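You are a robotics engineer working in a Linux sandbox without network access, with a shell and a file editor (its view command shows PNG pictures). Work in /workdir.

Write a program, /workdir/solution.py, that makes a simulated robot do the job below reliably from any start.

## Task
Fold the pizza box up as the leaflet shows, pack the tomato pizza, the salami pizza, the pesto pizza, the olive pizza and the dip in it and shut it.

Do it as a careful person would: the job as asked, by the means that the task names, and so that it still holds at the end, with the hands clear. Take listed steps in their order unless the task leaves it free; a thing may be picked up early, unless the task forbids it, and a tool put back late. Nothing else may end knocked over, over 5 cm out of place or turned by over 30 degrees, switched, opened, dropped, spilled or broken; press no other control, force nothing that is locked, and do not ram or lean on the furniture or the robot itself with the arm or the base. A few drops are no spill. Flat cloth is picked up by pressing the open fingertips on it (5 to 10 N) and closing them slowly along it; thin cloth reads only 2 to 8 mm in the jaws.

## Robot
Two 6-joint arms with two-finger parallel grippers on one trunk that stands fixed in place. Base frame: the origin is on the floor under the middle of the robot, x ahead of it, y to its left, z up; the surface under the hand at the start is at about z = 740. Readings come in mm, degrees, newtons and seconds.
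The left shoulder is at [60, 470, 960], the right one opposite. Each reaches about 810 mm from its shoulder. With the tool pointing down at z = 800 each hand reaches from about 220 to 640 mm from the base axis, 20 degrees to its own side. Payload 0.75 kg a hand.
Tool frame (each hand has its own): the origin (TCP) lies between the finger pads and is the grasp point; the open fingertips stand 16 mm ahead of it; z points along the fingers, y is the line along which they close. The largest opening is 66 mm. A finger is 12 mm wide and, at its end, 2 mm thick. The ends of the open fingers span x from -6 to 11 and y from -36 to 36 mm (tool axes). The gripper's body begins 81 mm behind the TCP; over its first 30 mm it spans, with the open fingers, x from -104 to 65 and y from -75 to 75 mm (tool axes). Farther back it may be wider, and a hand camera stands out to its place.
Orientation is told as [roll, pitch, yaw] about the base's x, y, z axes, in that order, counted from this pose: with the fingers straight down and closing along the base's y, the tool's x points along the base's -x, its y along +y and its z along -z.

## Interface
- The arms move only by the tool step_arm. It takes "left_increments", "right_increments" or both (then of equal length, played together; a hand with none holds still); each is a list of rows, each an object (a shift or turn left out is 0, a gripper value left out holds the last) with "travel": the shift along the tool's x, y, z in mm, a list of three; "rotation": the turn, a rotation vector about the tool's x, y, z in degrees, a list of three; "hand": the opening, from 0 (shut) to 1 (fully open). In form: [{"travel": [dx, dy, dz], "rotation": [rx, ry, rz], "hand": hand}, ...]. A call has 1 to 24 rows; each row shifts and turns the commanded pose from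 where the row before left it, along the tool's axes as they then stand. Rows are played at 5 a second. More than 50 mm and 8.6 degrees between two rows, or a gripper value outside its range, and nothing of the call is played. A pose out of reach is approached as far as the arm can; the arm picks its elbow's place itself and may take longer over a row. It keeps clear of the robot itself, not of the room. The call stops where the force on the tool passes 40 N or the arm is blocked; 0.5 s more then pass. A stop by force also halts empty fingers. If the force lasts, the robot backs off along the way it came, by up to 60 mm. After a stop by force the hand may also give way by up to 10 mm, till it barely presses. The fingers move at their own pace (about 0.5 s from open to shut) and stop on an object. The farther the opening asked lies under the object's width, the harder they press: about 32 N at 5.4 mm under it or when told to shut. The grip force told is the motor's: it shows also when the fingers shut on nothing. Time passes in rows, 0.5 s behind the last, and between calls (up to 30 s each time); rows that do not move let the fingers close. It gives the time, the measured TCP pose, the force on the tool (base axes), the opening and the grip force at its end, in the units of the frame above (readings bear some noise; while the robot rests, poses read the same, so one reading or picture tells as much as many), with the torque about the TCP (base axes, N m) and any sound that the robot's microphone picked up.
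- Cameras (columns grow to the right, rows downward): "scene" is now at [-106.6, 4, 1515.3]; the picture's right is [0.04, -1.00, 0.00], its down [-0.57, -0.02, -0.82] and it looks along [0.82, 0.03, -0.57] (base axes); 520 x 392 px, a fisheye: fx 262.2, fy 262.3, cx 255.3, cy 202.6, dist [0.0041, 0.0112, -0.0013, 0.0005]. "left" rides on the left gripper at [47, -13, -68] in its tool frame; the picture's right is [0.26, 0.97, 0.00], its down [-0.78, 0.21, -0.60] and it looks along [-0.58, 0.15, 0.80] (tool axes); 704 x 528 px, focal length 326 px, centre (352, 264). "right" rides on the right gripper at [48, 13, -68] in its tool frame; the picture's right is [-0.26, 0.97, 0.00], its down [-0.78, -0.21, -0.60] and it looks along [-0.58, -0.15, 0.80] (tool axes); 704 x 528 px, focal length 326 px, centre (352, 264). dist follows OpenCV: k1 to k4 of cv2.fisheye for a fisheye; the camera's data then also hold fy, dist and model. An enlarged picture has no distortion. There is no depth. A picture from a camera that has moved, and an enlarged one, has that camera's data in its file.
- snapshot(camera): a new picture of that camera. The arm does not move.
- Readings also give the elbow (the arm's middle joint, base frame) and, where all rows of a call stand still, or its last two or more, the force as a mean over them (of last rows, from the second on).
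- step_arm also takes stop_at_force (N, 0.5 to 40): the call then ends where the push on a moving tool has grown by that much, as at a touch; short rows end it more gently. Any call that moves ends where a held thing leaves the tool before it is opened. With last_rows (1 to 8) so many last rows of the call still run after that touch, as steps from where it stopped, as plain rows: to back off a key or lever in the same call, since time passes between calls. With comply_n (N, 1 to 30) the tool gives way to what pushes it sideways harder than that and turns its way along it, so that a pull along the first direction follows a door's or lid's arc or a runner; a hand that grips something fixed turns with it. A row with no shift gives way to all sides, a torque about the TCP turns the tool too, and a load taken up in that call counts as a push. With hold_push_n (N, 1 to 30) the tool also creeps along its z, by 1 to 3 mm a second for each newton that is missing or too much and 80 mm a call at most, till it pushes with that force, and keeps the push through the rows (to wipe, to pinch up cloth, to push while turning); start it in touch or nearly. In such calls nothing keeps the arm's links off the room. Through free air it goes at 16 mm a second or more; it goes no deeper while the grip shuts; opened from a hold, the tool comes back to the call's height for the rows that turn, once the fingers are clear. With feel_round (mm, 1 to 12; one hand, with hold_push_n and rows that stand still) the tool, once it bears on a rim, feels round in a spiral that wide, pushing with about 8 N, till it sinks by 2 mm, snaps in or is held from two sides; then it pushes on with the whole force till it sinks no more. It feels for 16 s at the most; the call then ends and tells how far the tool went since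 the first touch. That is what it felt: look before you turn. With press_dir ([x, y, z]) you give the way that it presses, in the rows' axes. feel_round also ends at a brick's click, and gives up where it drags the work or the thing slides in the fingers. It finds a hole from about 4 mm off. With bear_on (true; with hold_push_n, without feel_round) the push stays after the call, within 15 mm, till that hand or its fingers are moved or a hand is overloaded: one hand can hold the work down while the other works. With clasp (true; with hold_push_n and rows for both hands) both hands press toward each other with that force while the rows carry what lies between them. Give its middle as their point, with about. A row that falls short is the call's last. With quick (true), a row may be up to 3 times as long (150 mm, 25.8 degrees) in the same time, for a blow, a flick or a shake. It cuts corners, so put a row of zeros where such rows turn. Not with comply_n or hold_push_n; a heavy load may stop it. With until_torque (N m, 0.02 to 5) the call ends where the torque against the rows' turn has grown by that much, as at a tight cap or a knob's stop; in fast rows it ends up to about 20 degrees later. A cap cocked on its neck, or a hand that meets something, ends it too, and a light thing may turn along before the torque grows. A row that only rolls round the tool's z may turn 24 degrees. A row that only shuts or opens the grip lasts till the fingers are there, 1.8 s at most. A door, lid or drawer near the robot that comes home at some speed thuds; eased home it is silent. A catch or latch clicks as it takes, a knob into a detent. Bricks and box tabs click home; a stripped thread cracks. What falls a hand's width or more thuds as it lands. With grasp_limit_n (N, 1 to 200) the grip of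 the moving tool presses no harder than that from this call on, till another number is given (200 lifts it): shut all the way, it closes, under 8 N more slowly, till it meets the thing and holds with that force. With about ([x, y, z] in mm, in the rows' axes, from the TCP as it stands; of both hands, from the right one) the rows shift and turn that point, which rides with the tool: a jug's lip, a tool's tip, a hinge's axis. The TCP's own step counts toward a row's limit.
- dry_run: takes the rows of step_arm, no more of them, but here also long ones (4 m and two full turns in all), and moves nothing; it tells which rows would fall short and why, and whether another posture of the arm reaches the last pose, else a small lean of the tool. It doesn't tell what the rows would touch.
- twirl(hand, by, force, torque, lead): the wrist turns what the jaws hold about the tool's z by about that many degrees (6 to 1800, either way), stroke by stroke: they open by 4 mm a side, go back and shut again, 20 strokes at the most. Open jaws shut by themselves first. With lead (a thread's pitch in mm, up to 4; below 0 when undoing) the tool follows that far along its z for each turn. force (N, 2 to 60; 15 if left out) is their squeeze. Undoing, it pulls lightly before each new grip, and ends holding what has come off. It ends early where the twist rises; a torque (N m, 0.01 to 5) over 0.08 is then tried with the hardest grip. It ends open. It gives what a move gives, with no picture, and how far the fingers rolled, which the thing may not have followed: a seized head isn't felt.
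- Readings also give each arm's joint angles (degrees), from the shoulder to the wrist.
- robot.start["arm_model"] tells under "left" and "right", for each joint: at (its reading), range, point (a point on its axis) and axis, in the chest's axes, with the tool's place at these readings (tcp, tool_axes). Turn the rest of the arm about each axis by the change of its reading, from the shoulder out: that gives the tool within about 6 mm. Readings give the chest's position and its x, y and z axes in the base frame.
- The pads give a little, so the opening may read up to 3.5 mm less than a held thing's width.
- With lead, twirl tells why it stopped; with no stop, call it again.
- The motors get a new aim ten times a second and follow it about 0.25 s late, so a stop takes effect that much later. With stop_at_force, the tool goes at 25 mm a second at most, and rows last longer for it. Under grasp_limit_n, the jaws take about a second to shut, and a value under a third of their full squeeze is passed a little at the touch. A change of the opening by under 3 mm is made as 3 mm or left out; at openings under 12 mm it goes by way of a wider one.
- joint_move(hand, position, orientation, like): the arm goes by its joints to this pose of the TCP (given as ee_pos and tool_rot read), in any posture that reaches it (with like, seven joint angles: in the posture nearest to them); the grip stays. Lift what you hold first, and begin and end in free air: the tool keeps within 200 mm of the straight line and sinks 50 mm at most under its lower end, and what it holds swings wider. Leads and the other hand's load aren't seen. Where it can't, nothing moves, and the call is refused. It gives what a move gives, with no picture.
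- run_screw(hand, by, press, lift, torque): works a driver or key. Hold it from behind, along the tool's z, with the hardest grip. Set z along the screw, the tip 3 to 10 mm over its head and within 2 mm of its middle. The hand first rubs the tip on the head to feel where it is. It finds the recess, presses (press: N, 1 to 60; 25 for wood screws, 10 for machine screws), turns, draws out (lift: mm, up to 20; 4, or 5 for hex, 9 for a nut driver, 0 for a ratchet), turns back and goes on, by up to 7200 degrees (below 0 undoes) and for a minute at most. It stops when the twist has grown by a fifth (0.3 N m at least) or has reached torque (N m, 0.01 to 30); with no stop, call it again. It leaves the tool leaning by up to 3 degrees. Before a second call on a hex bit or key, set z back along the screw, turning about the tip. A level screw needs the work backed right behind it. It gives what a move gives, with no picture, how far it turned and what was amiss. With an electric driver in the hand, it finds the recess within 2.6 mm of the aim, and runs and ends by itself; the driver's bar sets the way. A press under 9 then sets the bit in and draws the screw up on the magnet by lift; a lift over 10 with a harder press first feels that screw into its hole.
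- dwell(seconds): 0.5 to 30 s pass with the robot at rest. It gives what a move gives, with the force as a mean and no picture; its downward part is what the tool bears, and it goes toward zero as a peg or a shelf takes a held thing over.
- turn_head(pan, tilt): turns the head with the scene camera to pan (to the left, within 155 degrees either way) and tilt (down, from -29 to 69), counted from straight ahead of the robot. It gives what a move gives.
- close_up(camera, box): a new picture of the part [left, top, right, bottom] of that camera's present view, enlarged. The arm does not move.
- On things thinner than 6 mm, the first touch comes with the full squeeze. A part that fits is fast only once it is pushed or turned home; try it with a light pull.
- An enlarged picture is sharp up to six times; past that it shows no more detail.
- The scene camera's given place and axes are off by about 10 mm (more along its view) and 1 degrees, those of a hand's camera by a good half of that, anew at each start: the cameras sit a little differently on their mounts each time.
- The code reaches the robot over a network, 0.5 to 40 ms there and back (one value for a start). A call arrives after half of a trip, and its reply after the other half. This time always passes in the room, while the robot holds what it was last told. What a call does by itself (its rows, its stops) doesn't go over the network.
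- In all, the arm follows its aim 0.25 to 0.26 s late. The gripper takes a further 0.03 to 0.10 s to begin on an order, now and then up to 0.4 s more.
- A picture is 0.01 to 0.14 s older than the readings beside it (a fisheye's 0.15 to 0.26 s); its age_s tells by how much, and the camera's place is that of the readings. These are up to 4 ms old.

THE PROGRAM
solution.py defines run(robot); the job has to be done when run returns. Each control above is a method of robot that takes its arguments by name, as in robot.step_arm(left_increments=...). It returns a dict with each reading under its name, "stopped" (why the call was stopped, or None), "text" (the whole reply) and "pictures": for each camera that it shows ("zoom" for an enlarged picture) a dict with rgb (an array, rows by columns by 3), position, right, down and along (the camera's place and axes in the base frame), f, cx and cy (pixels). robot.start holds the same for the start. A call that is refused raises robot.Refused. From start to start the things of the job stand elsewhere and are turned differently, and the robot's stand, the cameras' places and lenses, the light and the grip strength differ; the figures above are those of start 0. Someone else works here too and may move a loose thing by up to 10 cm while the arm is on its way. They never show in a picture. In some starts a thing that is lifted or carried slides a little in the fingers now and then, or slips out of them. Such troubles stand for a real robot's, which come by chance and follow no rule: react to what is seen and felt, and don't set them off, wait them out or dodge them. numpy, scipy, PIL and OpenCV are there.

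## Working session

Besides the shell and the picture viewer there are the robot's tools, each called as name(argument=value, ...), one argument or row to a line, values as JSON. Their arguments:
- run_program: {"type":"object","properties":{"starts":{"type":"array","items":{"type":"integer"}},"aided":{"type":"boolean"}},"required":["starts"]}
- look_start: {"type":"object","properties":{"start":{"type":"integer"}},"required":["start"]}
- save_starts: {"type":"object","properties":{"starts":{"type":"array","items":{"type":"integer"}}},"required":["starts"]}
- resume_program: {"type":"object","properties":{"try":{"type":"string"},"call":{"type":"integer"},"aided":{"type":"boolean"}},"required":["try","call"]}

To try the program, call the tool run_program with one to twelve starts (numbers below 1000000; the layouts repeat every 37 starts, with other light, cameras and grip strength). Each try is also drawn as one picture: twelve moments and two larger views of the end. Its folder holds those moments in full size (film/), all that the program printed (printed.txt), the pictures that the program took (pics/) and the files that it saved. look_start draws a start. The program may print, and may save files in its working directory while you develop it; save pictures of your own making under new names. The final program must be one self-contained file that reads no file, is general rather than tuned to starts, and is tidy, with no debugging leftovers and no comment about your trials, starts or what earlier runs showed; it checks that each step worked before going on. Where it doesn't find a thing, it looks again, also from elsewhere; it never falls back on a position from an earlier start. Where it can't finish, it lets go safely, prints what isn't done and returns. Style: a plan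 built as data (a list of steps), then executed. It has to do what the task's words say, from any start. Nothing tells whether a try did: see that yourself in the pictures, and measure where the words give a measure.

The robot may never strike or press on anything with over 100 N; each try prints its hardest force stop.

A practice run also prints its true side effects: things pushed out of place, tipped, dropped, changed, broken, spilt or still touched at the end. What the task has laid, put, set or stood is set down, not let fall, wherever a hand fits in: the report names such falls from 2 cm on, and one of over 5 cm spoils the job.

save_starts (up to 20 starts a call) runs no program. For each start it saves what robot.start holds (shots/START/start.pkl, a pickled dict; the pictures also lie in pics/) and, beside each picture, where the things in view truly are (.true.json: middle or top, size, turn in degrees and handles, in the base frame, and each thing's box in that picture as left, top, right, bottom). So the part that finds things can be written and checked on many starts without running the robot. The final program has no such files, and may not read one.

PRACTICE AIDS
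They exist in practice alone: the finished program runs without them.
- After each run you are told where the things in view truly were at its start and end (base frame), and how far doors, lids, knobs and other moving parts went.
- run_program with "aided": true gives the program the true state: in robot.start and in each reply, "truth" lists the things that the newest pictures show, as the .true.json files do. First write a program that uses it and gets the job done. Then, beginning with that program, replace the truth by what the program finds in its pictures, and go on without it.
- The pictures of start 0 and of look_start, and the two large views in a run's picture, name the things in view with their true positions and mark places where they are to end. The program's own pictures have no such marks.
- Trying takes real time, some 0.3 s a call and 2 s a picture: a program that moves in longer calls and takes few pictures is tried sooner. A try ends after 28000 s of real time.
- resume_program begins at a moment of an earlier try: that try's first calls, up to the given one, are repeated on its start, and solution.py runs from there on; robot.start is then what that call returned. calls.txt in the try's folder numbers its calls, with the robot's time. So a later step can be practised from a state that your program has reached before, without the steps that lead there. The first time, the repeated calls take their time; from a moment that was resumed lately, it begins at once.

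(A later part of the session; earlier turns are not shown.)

```bash
cd /workdir; ls; ls src dev; wc -l src/* dev/*.py; cat src/a_geometry.py
```

```text
all5.pkl
all6.pkl
cal0.pkl
cal0b.pkl
cal1.py
cal2.py
cal3.py
cal4.py
ck
design.py
dev
fr.py
fr2.py
geo.py
gv.py
last.sh
lay.py
lib0.py
m.png
m10.png
m11.png
m2.png
m9.png
mont.py
mosaic.npy
pics
poses20.npy
rect.py
runs
shots
solution.py
src
st.py
start0
summ.py
sv.py
t1.py
t10.py
t2.py
t3.py
t4.py
t5.py
t6.py
t7.py
t8.py
t9.py
vt.py
dev:
__pycache__
bot.py
cal.py
cal_start0.pkl
geom.py
kin.py
ops.py
ops_old.py
survey.pkl
survey_run.py
vis0.py

src:
a_geometry.py
b_servo.py
c_vision.py
d_cell.py
  206 src/a_geometry.py
  191 src/b_servo.py
  303 src/c_vision.py
  285 src/d_cell.py
  137 dev/bot.py
    2 dev/cal.py
   86 dev/geom.py
   53 dev/kin.py
  244 dev/ops.py
  177 dev/ops_old.py
   35 dev/survey_run.py
   56 dev/vis0.py
 1775 total
"""Folds a pizza box as its leaflet shows, packs four pizzas and a dip in it and shuts it.

Lengths are in mm, angles in degrees and forces in N. Poses are 4 x 4 matrices in the base frame.
The box frame has its origin on the table under the middle of the box's floor; v runs from the
front wall to the lid, u across (away from the robot), z up.
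"""
from collections import namedtuple
from functools import partial
from itertools import product

import cv2
import numpy as np
from scipy.optimize import least_squares
from scipy.spatial.transform import Rotation

inv = np.linalg.inv
norm = np.linalg.norm
TABLE = 740.0
EX, EY, EZ = np.eye(3)
ZERO = np.zeros(3)


# ---------------------------------------------------------------------------- geometry

def sind(a):
    return np.sin(np.radians(a))


def cosd(a):
    return np.cos(np.radians(a))


def atand(y, x):
    return np.degrees(np.arctan2(y, x))


def unit(v):
    return np.asarray(v, float) / max(norm(v), 1e-9)


def ray(a):
    return np.array([cosd(a), sind(a)])


def span(a, b, step):
    """Values from a to b, both included, less than step apart."""
    return np.linspace(a, b, int(abs(b - a) / step) + 2)


def rx(a):
    c, s = cosd(a), sind(a)
    return np.array([[1, 0, 0], [0, c, -s], [0, s, c]])


def ry(a):
    c, s = cosd(a), sind(a)
    return np.array([[c, 0, s], [0, 1, 0], [-s, 0, c]])


def rz(a):
    c, s = cosd(a), sind(a)
    return np.array([[c, -s, 0], [s, c, 0], [0, 0, 1]])


def rotation(vector):
    return cv2.Rodrigues(np.radians(np.asarray(vector, float)))[0]


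def rotation_vector(R):
    return Rotation.from_matrix(R).as_rotvec(degrees=True)


def pose(R, p):
    T = np.eye(4)
    T[:3, :3], T[:3, 3] = R, p
    return T


def shift(*p):
    return pose(np.eye(3), p)


def up(T, dz):
    return shift(0, 0, dz) @ T


def back(T, d):
    """The tool drawn back along its own axis."""
    return T @ shift(0, 0, -d)


def twist(x):
    return pose(rotation(x[:3]), x[3:6])


def twist_of(T):
    return np.append(np.degrees(cv2.Rodrigues(T[:3, :3])[0]), T[:3, 3])


def about(point, axis, angle):
    R = rotation(unit(axis) * angle)
    return pose(R, point - R @ np.asarray(point, float))


def on_table(x, y, yaw):
    return pose(rz(yaw), [x, y, TABLE])


def yaw_of(T):
    return atand(T[1, 0], T[0, 0])


def apply(T, points):
    return np.asarray(points, float) @ T[:3, :3].T + T[:3, 3]


def axes(z, y):
    """The rotation with this z axis whose y axis is nearest to y."""
    x = unit(np.cross(y, z))
    return np.column_stack([x, np.cross(unit(z), x), unit(z)])


def between(A, B, t):
    return pose(A[:3, :3] @ rotation(t * rotation_vector(A[:3, :3].T @ B[:3, :3])), A[:3, 3] + t * (B[:3, 3] - A[:3, 3]))


def steps_between(A, B, mm, degrees):
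    return int(max(norm(B[:3, 3] - A[:3, 3]) / mm, norm(rotation_vector(A[:3, :3].T @ B[:3, :3])) / degrees)) + 1


# ---------------------------------------------------------------------------- the arms

SIDE = {'left': -1, 'right': 1}
OTHER = {'left': 'right', 'right': 'left'}
DOWN = np.diag([-1.0, 1.0, -1.0])
TIP = np.array([2.5, 0.0, 16.5])
LIMITS = np.array([[-175, 175], [-104, 70], [2, 178], [-175, 175], [-105, 126], [-175, 175]])


class Trouble(Exception):
    """Something did not go as planned; the step is taken up again from what the cameras then show."""


def tool_at(R, point, tip=TIP):
    """The tool pose with these axes that has the tool point `tip` at `point`."""
    return pose(R, point - R @ np.asarray(tip, float))


def leaning(hand, lean, yaw=0):
    """The axes of a tool that points down, turned by `yaw`, and then leans toward its own arm's side."""
    return rx(lean * SIDE[hand]) @ rz(yaw) @ DOWN


def low_tip(R, y=0.0):
    """The corner of a fingertip that touches a level surface first."""
    return TIP + [5 * np.clip(-8 * R[2, 0], -1, 1), y, 0]


def shoulder(hand):
    return np.array([60.0, -470.0 * SIDE[hand], 960.0])


def chain(hand, q):
    """The tool's pose, and a point on and the direction of each joint's axis."""
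    s, root = SIDE[hand], shoulder(hand)
    A = rz(s * q[0])
    B = A @ ry(q[1])
    C = B @ ry(q[2])
    D = C @ rz(s * q[3])
    E = D @ ry(q[4])
    F = E @ rz(s * q[5])
    elbow = root + B @ [60, 0, 300]
    wrist = elbow + 300 * C[:, 2]
    return (pose(F, wrist + 200 * F[:, 2]), np.array([root, root, elbow, wrist, wrist, wrist]),
            np.array([s * EZ, A[:, 1], A[:, 1], s * C[:, 2], D[:, 1], s * E[:, 2]]))


def forward(hand, q):
    return chain(hand, q)[0]


def inverse(hand, T, near=None):
    """The joint angles for a tool pose, with the wrist bent the usual way or as in `near`; None if out of reach."""
    s, upper = SIDE[hand], np.hypot(60, 300)
    w = T[:3, 3] - 200 * T[:3, 2] - shoulder(hand)
    c = (w @ w - upper ** 2 - 300 ** 2) / (600 * upper)
    if abs(c) > 1:
        return None
    bend, crank, heading = np.degrees(np.arccos(c)), atand(60, 300), atand(w[1], w[0])
    lift = atand(np.hypot(w[0], w[1]), w[2]) - atand(300 * sind(bend), upper + 300 * c)
    M = (rz(heading) @ ry(lift + bend)).T @ T[:3, :3]
    options = [np.array([s * heading, lift - crank, bend + crank, s * atand(g * M[1, 2], g * M[0, 2]),
                         g * np.degrees(np.arccos(np.clip(M[2, 2], -1, 1))), s * atand(g * M[2, 1], -g * M[2, 0])])
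               for g in (1, -1)]
    return options[0] if near is None else min(options, key=lambda q: abs(q - near).sum())


def margin(hand, poses):
    """How many degrees the arm keeps from its limits and its singular postures along these poses."""
    qs = [inverse(hand, T) for T in poses]
    if any(q is None for q in qs):
        return -99.0
    qs = np.array(qs)
    if len(qs) > 1 and abs(np.diff(qs, axis=0)).max() > 90:
        return -50.0
    return min((qs - LIMITS[:, 0]).min(), (LIMITS[:, 1] - qs).min(), qs[:, 2].min() - 25, qs[:, 4].min() - 8)
```

```bash
cd /workdir; cat src/b_servo.py
```

```text
from a_geometry import *


# ---------------------------------------------------------------------------- driving soft joints

OPEN = 66.0
STIFFNESS = np.array([2.5, 3.3, 2.9, 1.5, 2.0, 1.0])  # N m per degree
# Degrees that each joint sags: per N m of the upper arm, the forearm, the hand's length and its width, and always.
SAG = np.array([[0, 0, 0, 0, 0], [0.35, 0.18, 0.16, -0.02, 0.15], [0, 0.12, 0.05, 0.06, 0.08],
                [0, 0, 0.42, -0.06, 0], [0, 0, 0.2, -0.08, 0], [0, 0, 0, -0.17, 0]])
# Degrees that friction holds each joint back: always, and per N m of load.
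FRICTION = np.array([[0.2, 0], [0.53, 0.1], [0.43, 0.03], [0.23, 0.05], [0.35, 0], [0.24, 0]])

# One fifth of a second of motion: where the tool shall be, the opening, and the force it shall exert. None keeps the last.
Row = namedtuple('Row', 'pose width push', defaults=(None, None))


def sag_and_friction(hand, q):
    T, points, spins = chain(hand, q)
    levers = np.array([points[2] - points[1], points[3] - points[2], 100 * T[:3, 2], 100 * T[:3, 0]])
    torques = spins @ np.cross(levers, [0, 0, -0.0098]).T
    torques[2:, 0] = torques[3:, 1] = 0
    return (SAG[:, :4] * torques).sum(1) + SAG[:, 4], FRICTION[:, 0] + FRICTION[:, 1] * abs(torques @ [1.9, 1.3, 1, -0.15])


class Arm:
    """One arm: how its readings map to the room, and what it has been told."""

    def __init__(self, hand, reply):
        self.hand, self.offsets, self.base, self.mount = hand, np.zeros(6), np.eye(4), None
        self.ahead = np.zeros(6)
        self.read(reply)
        self.restart(self.reading, known=False)

    def read(self, reply):
        R = Rotation.from_euler('xyz', reply[self.hand + '_tool_rot'], degrees=True).as_matrix() @ DOWN
        self.reading = pose(R, reply[self.hand + '_ee_pos'])
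        angles = np.delete(reply[self.hand + '_joint angles'], 2)
        exact = inverse(self.hand, self.reading, angles)
        self.q = exact if exact is not None and abs(exact - angles).max() < 3 else angles
        self.width, self.squeeze = reply[self.hand + '_width'], reply[self.hand + '_grasp_force']
        self.force = np.array(reply[self.hand + '_force'])
        self.unexplained = self.force + self.strain(self.q, self.ahead)

    def restart(self, command, known):
        """Take the arm to have this command; after a stop it is known only roughly."""
        self.command, self.known, self.aimed, self.goal = command, known, self.q.copy(), self.tool()
        self.sense, self.lead, self.bias, self.push = np.zeros(6), np.zeros(6), np.zeros(6), ZERO

    def tool(self):
        """Where the tool truly is."""
        return self.base @ forward(self.hand, self.q + self.offsets)

    def error(self):
        return apply(self.tool(), TIP) - apply(self.goal, TIP)

    def joints(self, T):
        q = inverse(self.hand, inv(self.base) @ T, self.aimed + self.offsets)
        if q is None:
            raise Trouble(f'out of the {self.hand} hand\'s reach')
        return q - self.offsets

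    def strain(self, q, ahead):
        """The force that the motors exert at the tool when the command is this far ahead of the joints."""
        T, points, spins = chain(self.hand, q)
        J = np.hstack([np.cross(spins, T[:3, 3] - points) / 1000, spins])
        return np.linalg.lstsq(J, STIFFNESS * ahead, rcond=1e-3)[0][:3]

    def aim(self, T, push):
        """The command that brings the tool to T against sag and friction and makes it push, short of a force stop."""
        q = self.joints(T)
        if push is not None:
            self.push = np.array(push, float)
        _, points, spins = chain(self.hand, q)
        lead = np.cross(spins, apply(T, TIP) - points) @ self.push / 1000 / STIFFNESS
        self.sense = np.clip(self.sense + (q - self.aimed + 0.3 * (lead - self.lead)) / 0.04, -1, 1)
        self.aimed, self.lead, self.goal = q, lead, T
        sag, friction = sag_and_friction(self.hand, q)
        for share in np.arange(1, 0.2, -0.05):
            self.ahead = share * lead + self.sense * friction - sag - self.bias
            if not self.push.any() or norm(self.unexplained - self.strain(q, self.ahead)) < 32:
                break
        return forward(self.hand, q + self.ahead)


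def line(start, poses, width=None, push=ZERO, mm=25, degrees=7):
    """Rows that lead straight from pose to pose."""
    rows = []
    for T in poses:
        n = steps_between(start, T, mm, degrees)
        rows += [Row(between(start, T, (i + 1) / n), width, push) for i in range(n)]
        start = T
    return rows


class Body:
    """The robot's controls, with both arms kept track of."""

    def __init__(self, robot):
        self.robot, self.clicks = robot, 0
        self.arms = {hand: Arm(hand, robot.start) for hand in SIDE}

    def call(self, name, **arguments):
        try:
            reply = getattr(self.robot, name)(**arguments)
        except self.robot.Refused as refusal:
            raise Trouble(f'{name} was refused: {refusal}') from None
        if 'left_ee_pos' in reply:
            for arm in self.arms.values():
                arm.read(reply)
        self.clicks += sum(text.count('click') for text in reply['text'].split('\n') if text.startswith('heard'))
        return reply

    def wait(self, seconds):
        self.call('dwell', seconds=seconds)

    def increments(self, paths):
        """The paths as step_arm takes them, and for each of its rows the path's row that it serves."""
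        rows, serves = {hand: [] for hand in paths}, []
        for i in range(max(map(len, paths.values()))):
            moves, n = {}, 1
            for hand, path in paths.items():
                arm, row = self.arms[hand], Row(*path[min(i, len(path) - 1)])
                before, pushed = arm.command, norm(arm.push)
                if i < len(path):
                    arm.command = arm.aim(row.pose, row.push)
                moves[hand] = before, arm.command, row.width
                n = max(n, steps_between(before, arm.command, 48, 8.4), int(np.ceil((norm(arm.push) - pushed) / 4.1)))
            for hand, (A, B, width) in moves.items():
                for k in range(n):
                    step = inv(between(A, B, k / n)) @ between(A, B, (k + 1) / n)
                    grip = {} if width is None else {'hand': float(np.clip(width / OPEN, 0, 1))}
                    rows[hand].append({'travel': step[:3, 3].tolist(), 'rotation': rotation_vector(step[:3, :3]).tolist(), **grip})
            serves += [i] * n
        return rows, serves

    def play(self, paths, squeeze=None, carrying=False):
        """Plays rows for one hand or both. Card that slips from the jaws ends nothing, unless it was being carried."""
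        try:
            rows, serves = self.increments(paths)
        except Trouble:
            self.lose_track(paths)
            raise
        size = -(-len(serves) // -(-len(serves) // 24))
        limit = {} if squeeze is None else {'grasp_limit_n': squeeze}
        for i in range(0, len(serves), size):
            reply = self.call('step_arm', **{hand + '_increments': part[i:i + size] for hand, part in rows.items()}, **limit)
            why = reply['stopped'] or ('out of reach' if 'out of reach' in reply['text'] else '')
            if why:
                self.lose_track(paths)
                if carrying or 'held thing' not in why:
                    raise Trouble(why[:100])
                done = serves[min(i + int(why.split()[3]), len(serves)) - 1]
                return self.play({hand: path[min(done, len(path) - 1):] for hand, path in paths.items()}, squeeze)

    def lose_track(self, hands):
        for hand in hands:
            self.arms[hand].restart(self.arms[hand].reading, known=False)

    def regain_track(self, hand):
        """A joint move to where the arm is makes its command known again. It must be in free air."""
        arm = self.arms[hand]
        T = arm.reading
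        angles = Rotation.from_matrix(T[:3, :3] @ DOWN).as_euler('xyz', degrees=True)
        self.call('joint_move', hand=hand, position=T[:3, 3].tolist(), orientation=angles.tolist(), like=np.insert(arm.q, 2, 0).tolist())
        arm.restart(T, known=True)

    def move(self, hand, poses, width=None, within=None, mm=25, **options):
        """Through free air, straight from pose to pose; with `within`, till the fingertips are that near to the last."""
        self.play({hand: line(self.arms[hand].goal, poses, width, mm=mm)}, **options)
        if within:
            self.settle(hand, within, **options)

    def move_both(self, poses, width=None):
        """Both hands in step, each through its poses."""
        paths = {hand: [] for hand in poses}
        for stage in zip(*poses.values()):
            starts = [paths[hand][-1].pose if paths[hand] else self.arms[hand].goal for hand in poses]
            n = max(steps_between(A, B, 25, 7) for A, B in zip(starts, stage))
            for hand, A, B in zip(poses, starts, stage):
                paths[hand] += [Row(between(A, B, (i + 1) / n), width, ZERO) for i in range(n)]
        self.play(paths)

    def settle(self, hand, within, **options):
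        arm = self.arms[hand]
        for _ in range(4):
            arm.bias = np.clip(arm.bias + np.clip(0.7 * (arm.q - arm.aimed) * (abs(arm.sense) > 0.9), -0.6, 0.6), -1.1, 1.1)
            if norm(arm.error()) < within:
                break
            arm.aimed = arm.q.copy()
            self.play({hand: [Row(arm.goal)]}, **options)
```

```bash
cd /workdir; cat src/c_vision.py
```

```text
from a_geometry import *


# ---------------------------------------------------------------------------- the blank

def mirrored(points):
    return [(-u, v) for u, v in points]


def both_halves(points):
    return points + mirrored(points[::-1])


def blank_panels():
    """name: (the panel it hangs on, a point of the crease, the crease's axis, outline, cut edges), all lying flat."""
    def middle(parent, v, edge, free_end=False):
        cuts = [both_halves(edge)] if free_end else [edge, mirrored(edge)]
        return parent, (0, v, 1.5), np.sign(v) * EX, both_halves(edge), cuts

    panels = {
        'floor': (None, ZERO, EZ, both_halves([(86.5, -91.7), (86.5, 91.5)]), []),
        'front wall': middle('floor', -91.7, [(88, -91.7), (88, -141.8)]),
        'wall top': middle('front wall', -141.8, [(84.5, -141.8), (84.5, -148.4)]),
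        'inner wall': middle('wall top', -148.4, [(83.9, -148.4), (81.1, -196.4), (66, -196.4), (64, -199.5), (32, -199.5), (30, -196.4)], True),
        'back wall': middle('floor', 91.5, [(86.5, 91.5), (86.5, 141.5)]),
        'lid': ('back wall', (0, 141.5, 1.5), EX, both_halves([(82.1, 141.5), (82.1, 314.8)]), []),
        'flap': middle('lid', 314.8, [(77.2, 314.8), (65.2, 356.4)], True),
    }
    side = [(86.5, -88.3), (136.5, -88.3), (136.5, 88.3), (86.5, 88.3)]
    front_ear = [(89.6, -88.3), (89.6, -148), (124, -148), (134.5, -129), (134.5, -88.3)]
    back_ear = [(89.4, 88.3), (89.4, 146.1), (124, 146.1), (134.5, 127), (134.5, 88.3)]
    wing = [(82.1, 147.5), (91, 150.7), (100.3, 157.1), (110.6, 169.3), (123.8, 194.6), (123.8, 292.1), (82.1, 308.6)]
    for name, s, put in (('far', 1, list), ('near', -1, mirrored)):
        panels[name + ' side'] = ('floor', (s * 86.5, 0, 1.5), -s * EY, put(side), [put(side[1:3])])
        panels[name + ' front ear'] = (name + ' side', (0, -88.3, 1.5), -EX, put(front_ear), [put(front_ear)])
        panels[name + ' back ear'] = (name + ' side', (0, 88.3, 1.5), EX, put(back_ear), [put(back_ear)])
        panels[name + ' wing'] = ('lid', (s * 82.1, 0, 1.5), -s * EY, put(wing), [put(wing)])
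    return panels


PANELS = blank_panels()


def edge_samples():
    """Points along the cut edges and creases: each with its outward normal, its panel and the panel that hangs there."""
    samples = []
    for name, (parent, _, _, outline, cuts) in PANELS.items():
        edges = [(a, b, 4.0, name, '') for cut in cuts for a, b in zip(cut, cut[1:])]
        for a, b, step, owner, hung in edges + [(outline[0], outline[-1], 6.0, parent, name)] * bool(parent):
            a, length, d = np.array(a), norm(np.subtract(b, a)), unit(np.subtract(b, a))
            n = np.array([d[1], -d[0]])
            n *= np.sign(n @ (a - np.mean(outline, axis=0))) * (-1 if hung else 1)
            if length > 9:
                samples += [([*(a + t * d), 1.5], [*n, 0], owner, hung) for t in np.linspace(3, length - 3, int(length / step))]
    return map(np.array, zip(*samples))


def half_planes(outline):
    hull = cv2.convexHull(np.float32(outline))[:, 0].astype(float)
    d = np.roll(hull, -1, axis=0) - hull
    n = np.column_stack([d[:, 1], -d[:, 0]]) / norm(d, axis=1)[:, None]
    return n, (n * hull).sum(1)


def lineage(name):
    return [name] + lineage(PANELS[name][0]) if name else []


EDGE_POINTS, EDGE_NORMALS, EDGE_OWNERS, EDGE_HUNG = edge_samples()
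OWNED = {name: EDGE_OWNERS == name for name in PANELS}
HUNG = {name: EDGE_HUNG == name for name in PANELS}
CARRIED = {name: np.array([name in lineage(owner) for owner in EDGE_OWNERS]) for name in PANELS}
BOUNDS = {name: half_planes(panel[3]) for name, panel in PANELS.items()}
CREASES = [name for name in PANELS if name != 'floor']


def carried_by(groups):
    """Which edge samples move with the creases named in these groups."""
    return sum((CARRIED[name] for group in groups for name in group), np.zeros(len(EDGE_POINTS))) > 0


class Box:
    """Where the box lies and how far each crease is folded."""

    def __init__(self, frame, angles=None):
        self.frame = frame
        self.angles = dict(angles or dict.fromkeys(PANELS, 0.0))

    def folded(self, changes):
        return Box(self.frame, {**self.angles, **changes})

    def panels(self):
        """For each panel, the map from the flat blank to where it now is."""
        frames = {None: self.frame}
        for name, (parent, point, axis, _, _) in PANELS.items():
            frames[name] = frames[parent] @ about(point, axis, self.angles[name])
        del frames[None]
        return frames

    def edges(self):
        """Where the edge samples are."""
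        points = np.zeros_like(EDGE_POINTS)
        for name, T in self.panels().items():
            points[OWNED[name]] = apply(T, EDGE_POINTS[OWNED[name]])
        return points

    def distance(self, points):
        """How far each point is from the card."""
        gaps = []
        for name, T in self.panels().items():
            p = apply(inv(T), points)
            gaps.append(np.hypot(np.maximum((p[:, :2] @ BOUNDS[name][0].T - BOUNDS[name][1]).max(1), 0), p[:, 2] - 1.5) - 1.5)
        return np.min(gaps, axis=0)

    def edges_seen_from(self, eye):
        """The rims of the faces turned to the eye: points, outward normals, directions, and which are not hidden."""
        frames = self.panels()
        points, normals, faces, onward = (np.zeros_like(EDGE_POINTS) for _ in range(4))
        for name, T in frames.items():
            own, R = OWNED[name], T[:3, :3]
            points[own], normals[own], faces[own] = apply(T, EDGE_POINTS[own]), EDGE_NORMALS[own] @ R.T, R[:, 2]
            onward[HUNG[name]] = EDGE_NORMALS[HUNG[name]] @ R.T
        along, sight = np.cross(faces, normals), (eye - points) / norm(eye - points, axis=1)[:, None]
        facing, across = (sight * faces).sum(1), np.cross(along, sight)
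        across *= (np.sign((across * normals).sum(1)) / norm(across, axis=1))[:, None]
        crease = EDGE_HUNG != ''
        seen = (abs(facing) > 0.12) & (~crease | ((across * onward).sum(1) < -0.12))
        normals[crease] = across[crease]
        points += 1.5 * np.where(crease[:, None], across, np.sign(facing)[:, None] * faces)
        for name, T in frames.items():
            e, p = apply(inv(T), eye) - 1.5 * EZ, apply(inv(T), points) - 1.5 * EZ
            behind = seen & (p[:, 2] * e[2] < 0) & ~OWNED[name] & ~HUNG[name]
            hit = e[:2] + (p[behind, :2] - e[:2]) * (e[2] / (e[2] - p[behind, 2]))[:, None]
            seen[behind] = (hit @ BOUNDS[name][0].T - BOUNDS[name][1]).max(1) > 2.5
        return points, normals, along, seen


# ---------------------------------------------------------------------------- pictures

def stated_camera(picture):
    R = np.column_stack([picture['right'], picture['down'], picture['along']])
    return pose(Rotation.from_matrix(R).as_matrix(), picture['position'])


def sample(image, xy):
    """The image at pixel positions of any shape; nan outside."""
    flat = np.float32(xy).reshape(-1, xy.shape[-2], 2) - 0.5
    values = cv2.remap(image, flat, None, cv2.INTER_LINEAR, borderValue=[np.nan] * 4)
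    return values.reshape(xy.shape[:-1] + image.shape[2:])


class View:
    """A picture and the camera's pose. Card is told from wood and from its own brown cut edges by being bluer."""

    def __init__(self, picture, camera):
        self.camera, self.f, self.centre = camera, picture['f'], np.array([picture['cx'], picture['cy']])
        self.rgb = cv2.GaussianBlur(np.float32(picture['rgb']), (0, 0), 0.7)
        self.fields = {}

    def project(self, points):
        """Pixel positions and depths."""
        q = apply(inv(self.camera), points)
        return self.centre + self.f * q[..., :2] / np.maximum(q[..., 2:], 1), q[..., 2]

    def rims(self, box):
        """The card's edges that should show: which, their places, pixels, outward pixel normals and pixels per mm."""
        points, normals, along, seen = box.edges_seen_from(self.camera[:3, 3])
        xy, depth = self.project(points)
        seen &= (depth > 25) & (xy > 4).all(1) & (xy < np.array(self.rgb.shape[1::-1]) - 4).all(1)
        points, xy = points[seen], xy[seen]
        t = self.project(points + along[seen])[0] - xy
        n = np.column_stack([-t[:, 1], t[:, 0]]) / (norm(t, axis=1)[:, None] + 1e-9)
        n *= np.sign((n * (self.project(points + normals[seen])[0] - xy)).sum(1))[:, None]
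        return np.flatnonzero(seen), points, xy, n, self.f / depth[seen]

    def edge_field(self, blur):
        """A blurred vector field that points from card to wood across each such edge."""
        blur = 2.0 ** np.round(np.log2(np.clip(blur, 1, 16)))
        if not self.fields:
            blue = np.log(self.rgb[..., 2] + 8)
            dimming, warming = (np.dstack(np.gradient(m)[::-1]) for m in (-blue, np.log(self.rgb[..., 0] + 8) - blue))
            strength = np.sqrt(np.maximum((dimming * warming).sum(2), 0))
            self.fields[0] = dimming * (np.clip(strength - 0.02, 0, 0.1) / (norm(dimming, axis=2) + 1e-6))[..., None]
        if blur not in self.fields:
            self.fields[blur] = cv2.GaussianBlur(self.fields[0], (0, 0), blur) * blur
        return self.fields[blur]

    def find_edges(self, xy, n, radius):
        """How far along each normal the card ends (nan where no such edge is within the radius), and where wood shows in its place."""
        reach = int(2 * radius.max()) + 1
        s = np.arange(-reach - 8, reach + 9) / 2
        line = sample(self.rgb, xy[:, None] + n[:, None] * s[:, None]) + 8
        blue, warmth = line[..., 2], np.log(line[..., 0] / line[..., 2])
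        card = np.nanpercentile(np.append(warmth[:, :reach + 4], 0), 20)
        k = np.arange(8, len(s) - 8)
        inside = (warmth[:, k - 4] + warmth[:, k - 7]) / 2
        slope = np.nan_to_num((blue[:, k - 1] - blue[:, k + 1]) / blue[:, k - 4])
        good = ((inside < card + 0.42) & (np.fmax(warmth[:, k + 3], warmth[:, k + 7]) > inside + 0.1)
                & (blue[:, k + 3] < 0.8 * blue[:, k - 4]) & (abs(s[k]) <= radius[:, None]))
        good[:, 1:-1] &= (slope[:, 1:-1] >= slope[:, 2:]) & (slope[:, 1:-1] >= slope[:, :-2])
        good[:, [0, -1]] = False
        score = good * np.minimum(slope, 0.2) * (1 - 0.5 * abs(s[k]) / radius[:, None])
        best, row = score.argmax(1), np.arange(len(xy))
        a, b, c = (slope[row, np.clip(best + i, 0, len(k) - 1)] for i in (-1, 0, 1))
        offset = s[k][best] + 0.25 * (a - c) / np.minimum(a - 2 * b + c, -1e-6)
        return np.where(score[row, best] > 0.03, offset, np.nan), warmth[:, reach + 2] > card + 0.55


def agreement(view, box, blur_mm, moves=None, among=None):
    """How well the box's edges lie on card edges; with `moves`, once for the box under each of those maps."""
    index, points, xy, n, scale = view.rims(box)
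    keep = np.ones(len(index), bool) if among is None else among[index]
    if keep.sum() < 2:
        return 0.0
    if moves is not None:
        keep[1::2] = False
        xy = view.project(np.einsum('kij,nj->kni', moves[:, :3, :3], points[keep]) + moves[:, None, :3, 3])[0]
    else:
        xy = xy[keep]
    field = view.edge_field(blur_mm * np.median(scale[keep]))
    return np.nan_to_num((sample(field, xy) * n[keep]).sum(-1)).sum(-1)


def search_place(views, box, reach, turn, step, among=None):
    """The box slid on the table by up to `reach` and turned by up to `turn` to where it fits best."""
    grid = np.arange(-reach, reach + 0.1, step)
    moves = np.tile(np.eye(4), (len(grid) ** 2, 1, 1))
    moves[:, :2, 3] = np.stack(np.meshgrid(grid, grid), -1).reshape(-1, 2)
    found = []
    for yaw in span(-turn, turn, step / 3):
        turned = Box(box.frame @ about([0, 70, 0], EZ, yaw), box.angles)
        score = sum(agreement(view, turned, 0.7 * step, moves, among) for view in views) + np.zeros(len(moves))
        found.append((score.max(), moves[score.argmax()] @ turned.frame))
    return Box(max(found, key=lambda f: f[0])[1], box.angles)


def search_angles(views, box, ranges, among):
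    """The box with these creases at the angles within their ranges that fit best, on a coarse grid and then a finer one."""
    step = {name: 60 / (10 + np.sqrt(CARRIED[name].sum())) * len(ranges) for name in ranges}
    for blur in (1.5 * len(ranges), 1.5):
        options = [box.folded(dict(zip(ranges, angles))) for angles in product(*(span(*ranges[name], step[name]) for name in ranges))]
        box = max(options, key=lambda option: sum(agreement(view, option, blur, among=among) for view in views))
        ranges = {name: (box.angles[name] - step[name], box.angles[name] + step[name]) for name in ranges}
        step = {name: step[name] / 2.5 for name in ranges}
    return box


ON_TABLE = (0.01, 0.01, 5, 15, 15, 0.01)


class Fit:
    """Draws a box onto the edges in the views. `loose` gives the doubt in its turns and shifts and `creases` in its angles."""

    def __init__(self, views, box, loose, creases=None, radii=(8, 5, 3, 2, 1.5, 1.5), among=None):
        creases = creases or {}
        self.among = np.ones(len(EDGE_POINTS), bool) if among is None else among
        prior = 1 / np.array([*loose, *creases.values()]) ** 2
        total = np.zeros(len(prior))
        self.box = box
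        for radius in radii:
            J, r = self.measure(views, list(creases), radius)
            step = np.zeros(len(prior))
            for scale in (radius, radius / 2, radius / 4, radius / 4):
                w = 1 / (1 + ((r - J @ step) / scale) ** 2) / (4 * scale) ** 2
                self.information = J.T @ (J * w[:, None])
                step = np.linalg.solve(self.information + np.diag(prior), J.T @ (w * r) - prior * total)
            total += step
            self.box = Box(self.box.frame @ twist(step), self.box.angles)
            for name, turn in zip(creases, step[6:]):
                self.box.angles[name] += turn
        doubt = np.sqrt(np.diag(inv(self.information + np.diag(prior))))
        self.doubt, self.crease_doubt = doubt[:6], dict(zip(creases, doubt[6:]))
        close = abs(r - J @ step) < 0.9
        self.matched = np.bincount(self.index[close], minlength=len(EDGE_POINTS))
        self.rms = np.sqrt(np.mean(np.append((r - J @ step)[close], 0.5) ** 2))

    def measure(self, views, creases, radius):
        """How far the edges found lie from the model's, in mm, and how that changes with the box's pose and angles."""
        B, frames = self.box.frame, self.box.panels()
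        rows, gaps, found = [np.zeros((0, 6 + len(creases)))], [[]], [np.zeros(0, int)]
        self.missing = np.zeros(len(EDGE_POINTS))
        for view in views:
            index, points, xy, n, scale = view.rims(self.box)
            if not len(index):
                continue
            offset, wood = view.find_edges(xy, n, np.clip(radius * scale, 1.8, 45))
            ok = np.isfinite(offset) & self.among[index]
            self.missing[index[wood & ~ok & self.among[index]]] += 1
            index, points, xy, n, scale = index[ok], points[ok], xy[ok], n[ok], scale[ok]
            across = np.column_stack([n, -((xy - view.centre) * n).sum(1) / view.f]) @ view.camera[:3, :3].T
            columns = [np.radians(np.cross(points - B[:3, 3], across) @ B[:3, :3]), across @ B[:3, :3]]
            for name in creases:
                point, axis = apply(frames[name], PANELS[name][1]), frames[name][:3, :3] @ PANELS[name][2]
                columns.append(np.radians(np.cross(points - point, across) @ axis) * CARRIED[name][index])
            rows.append(np.column_stack(columns))
            gaps.append(offset[ok] / scale)
            found.append(index)
        self.index = np.concatenate(found)
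        return np.vstack(rows), np.concatenate(gaps)

    def sound(self, least):
        """Enough edges were found, and hardly any is missing where bare table shows."""
        return self.matched.sum() >= least and self.missing.sum() < 0.15 * self.matched.sum()
```

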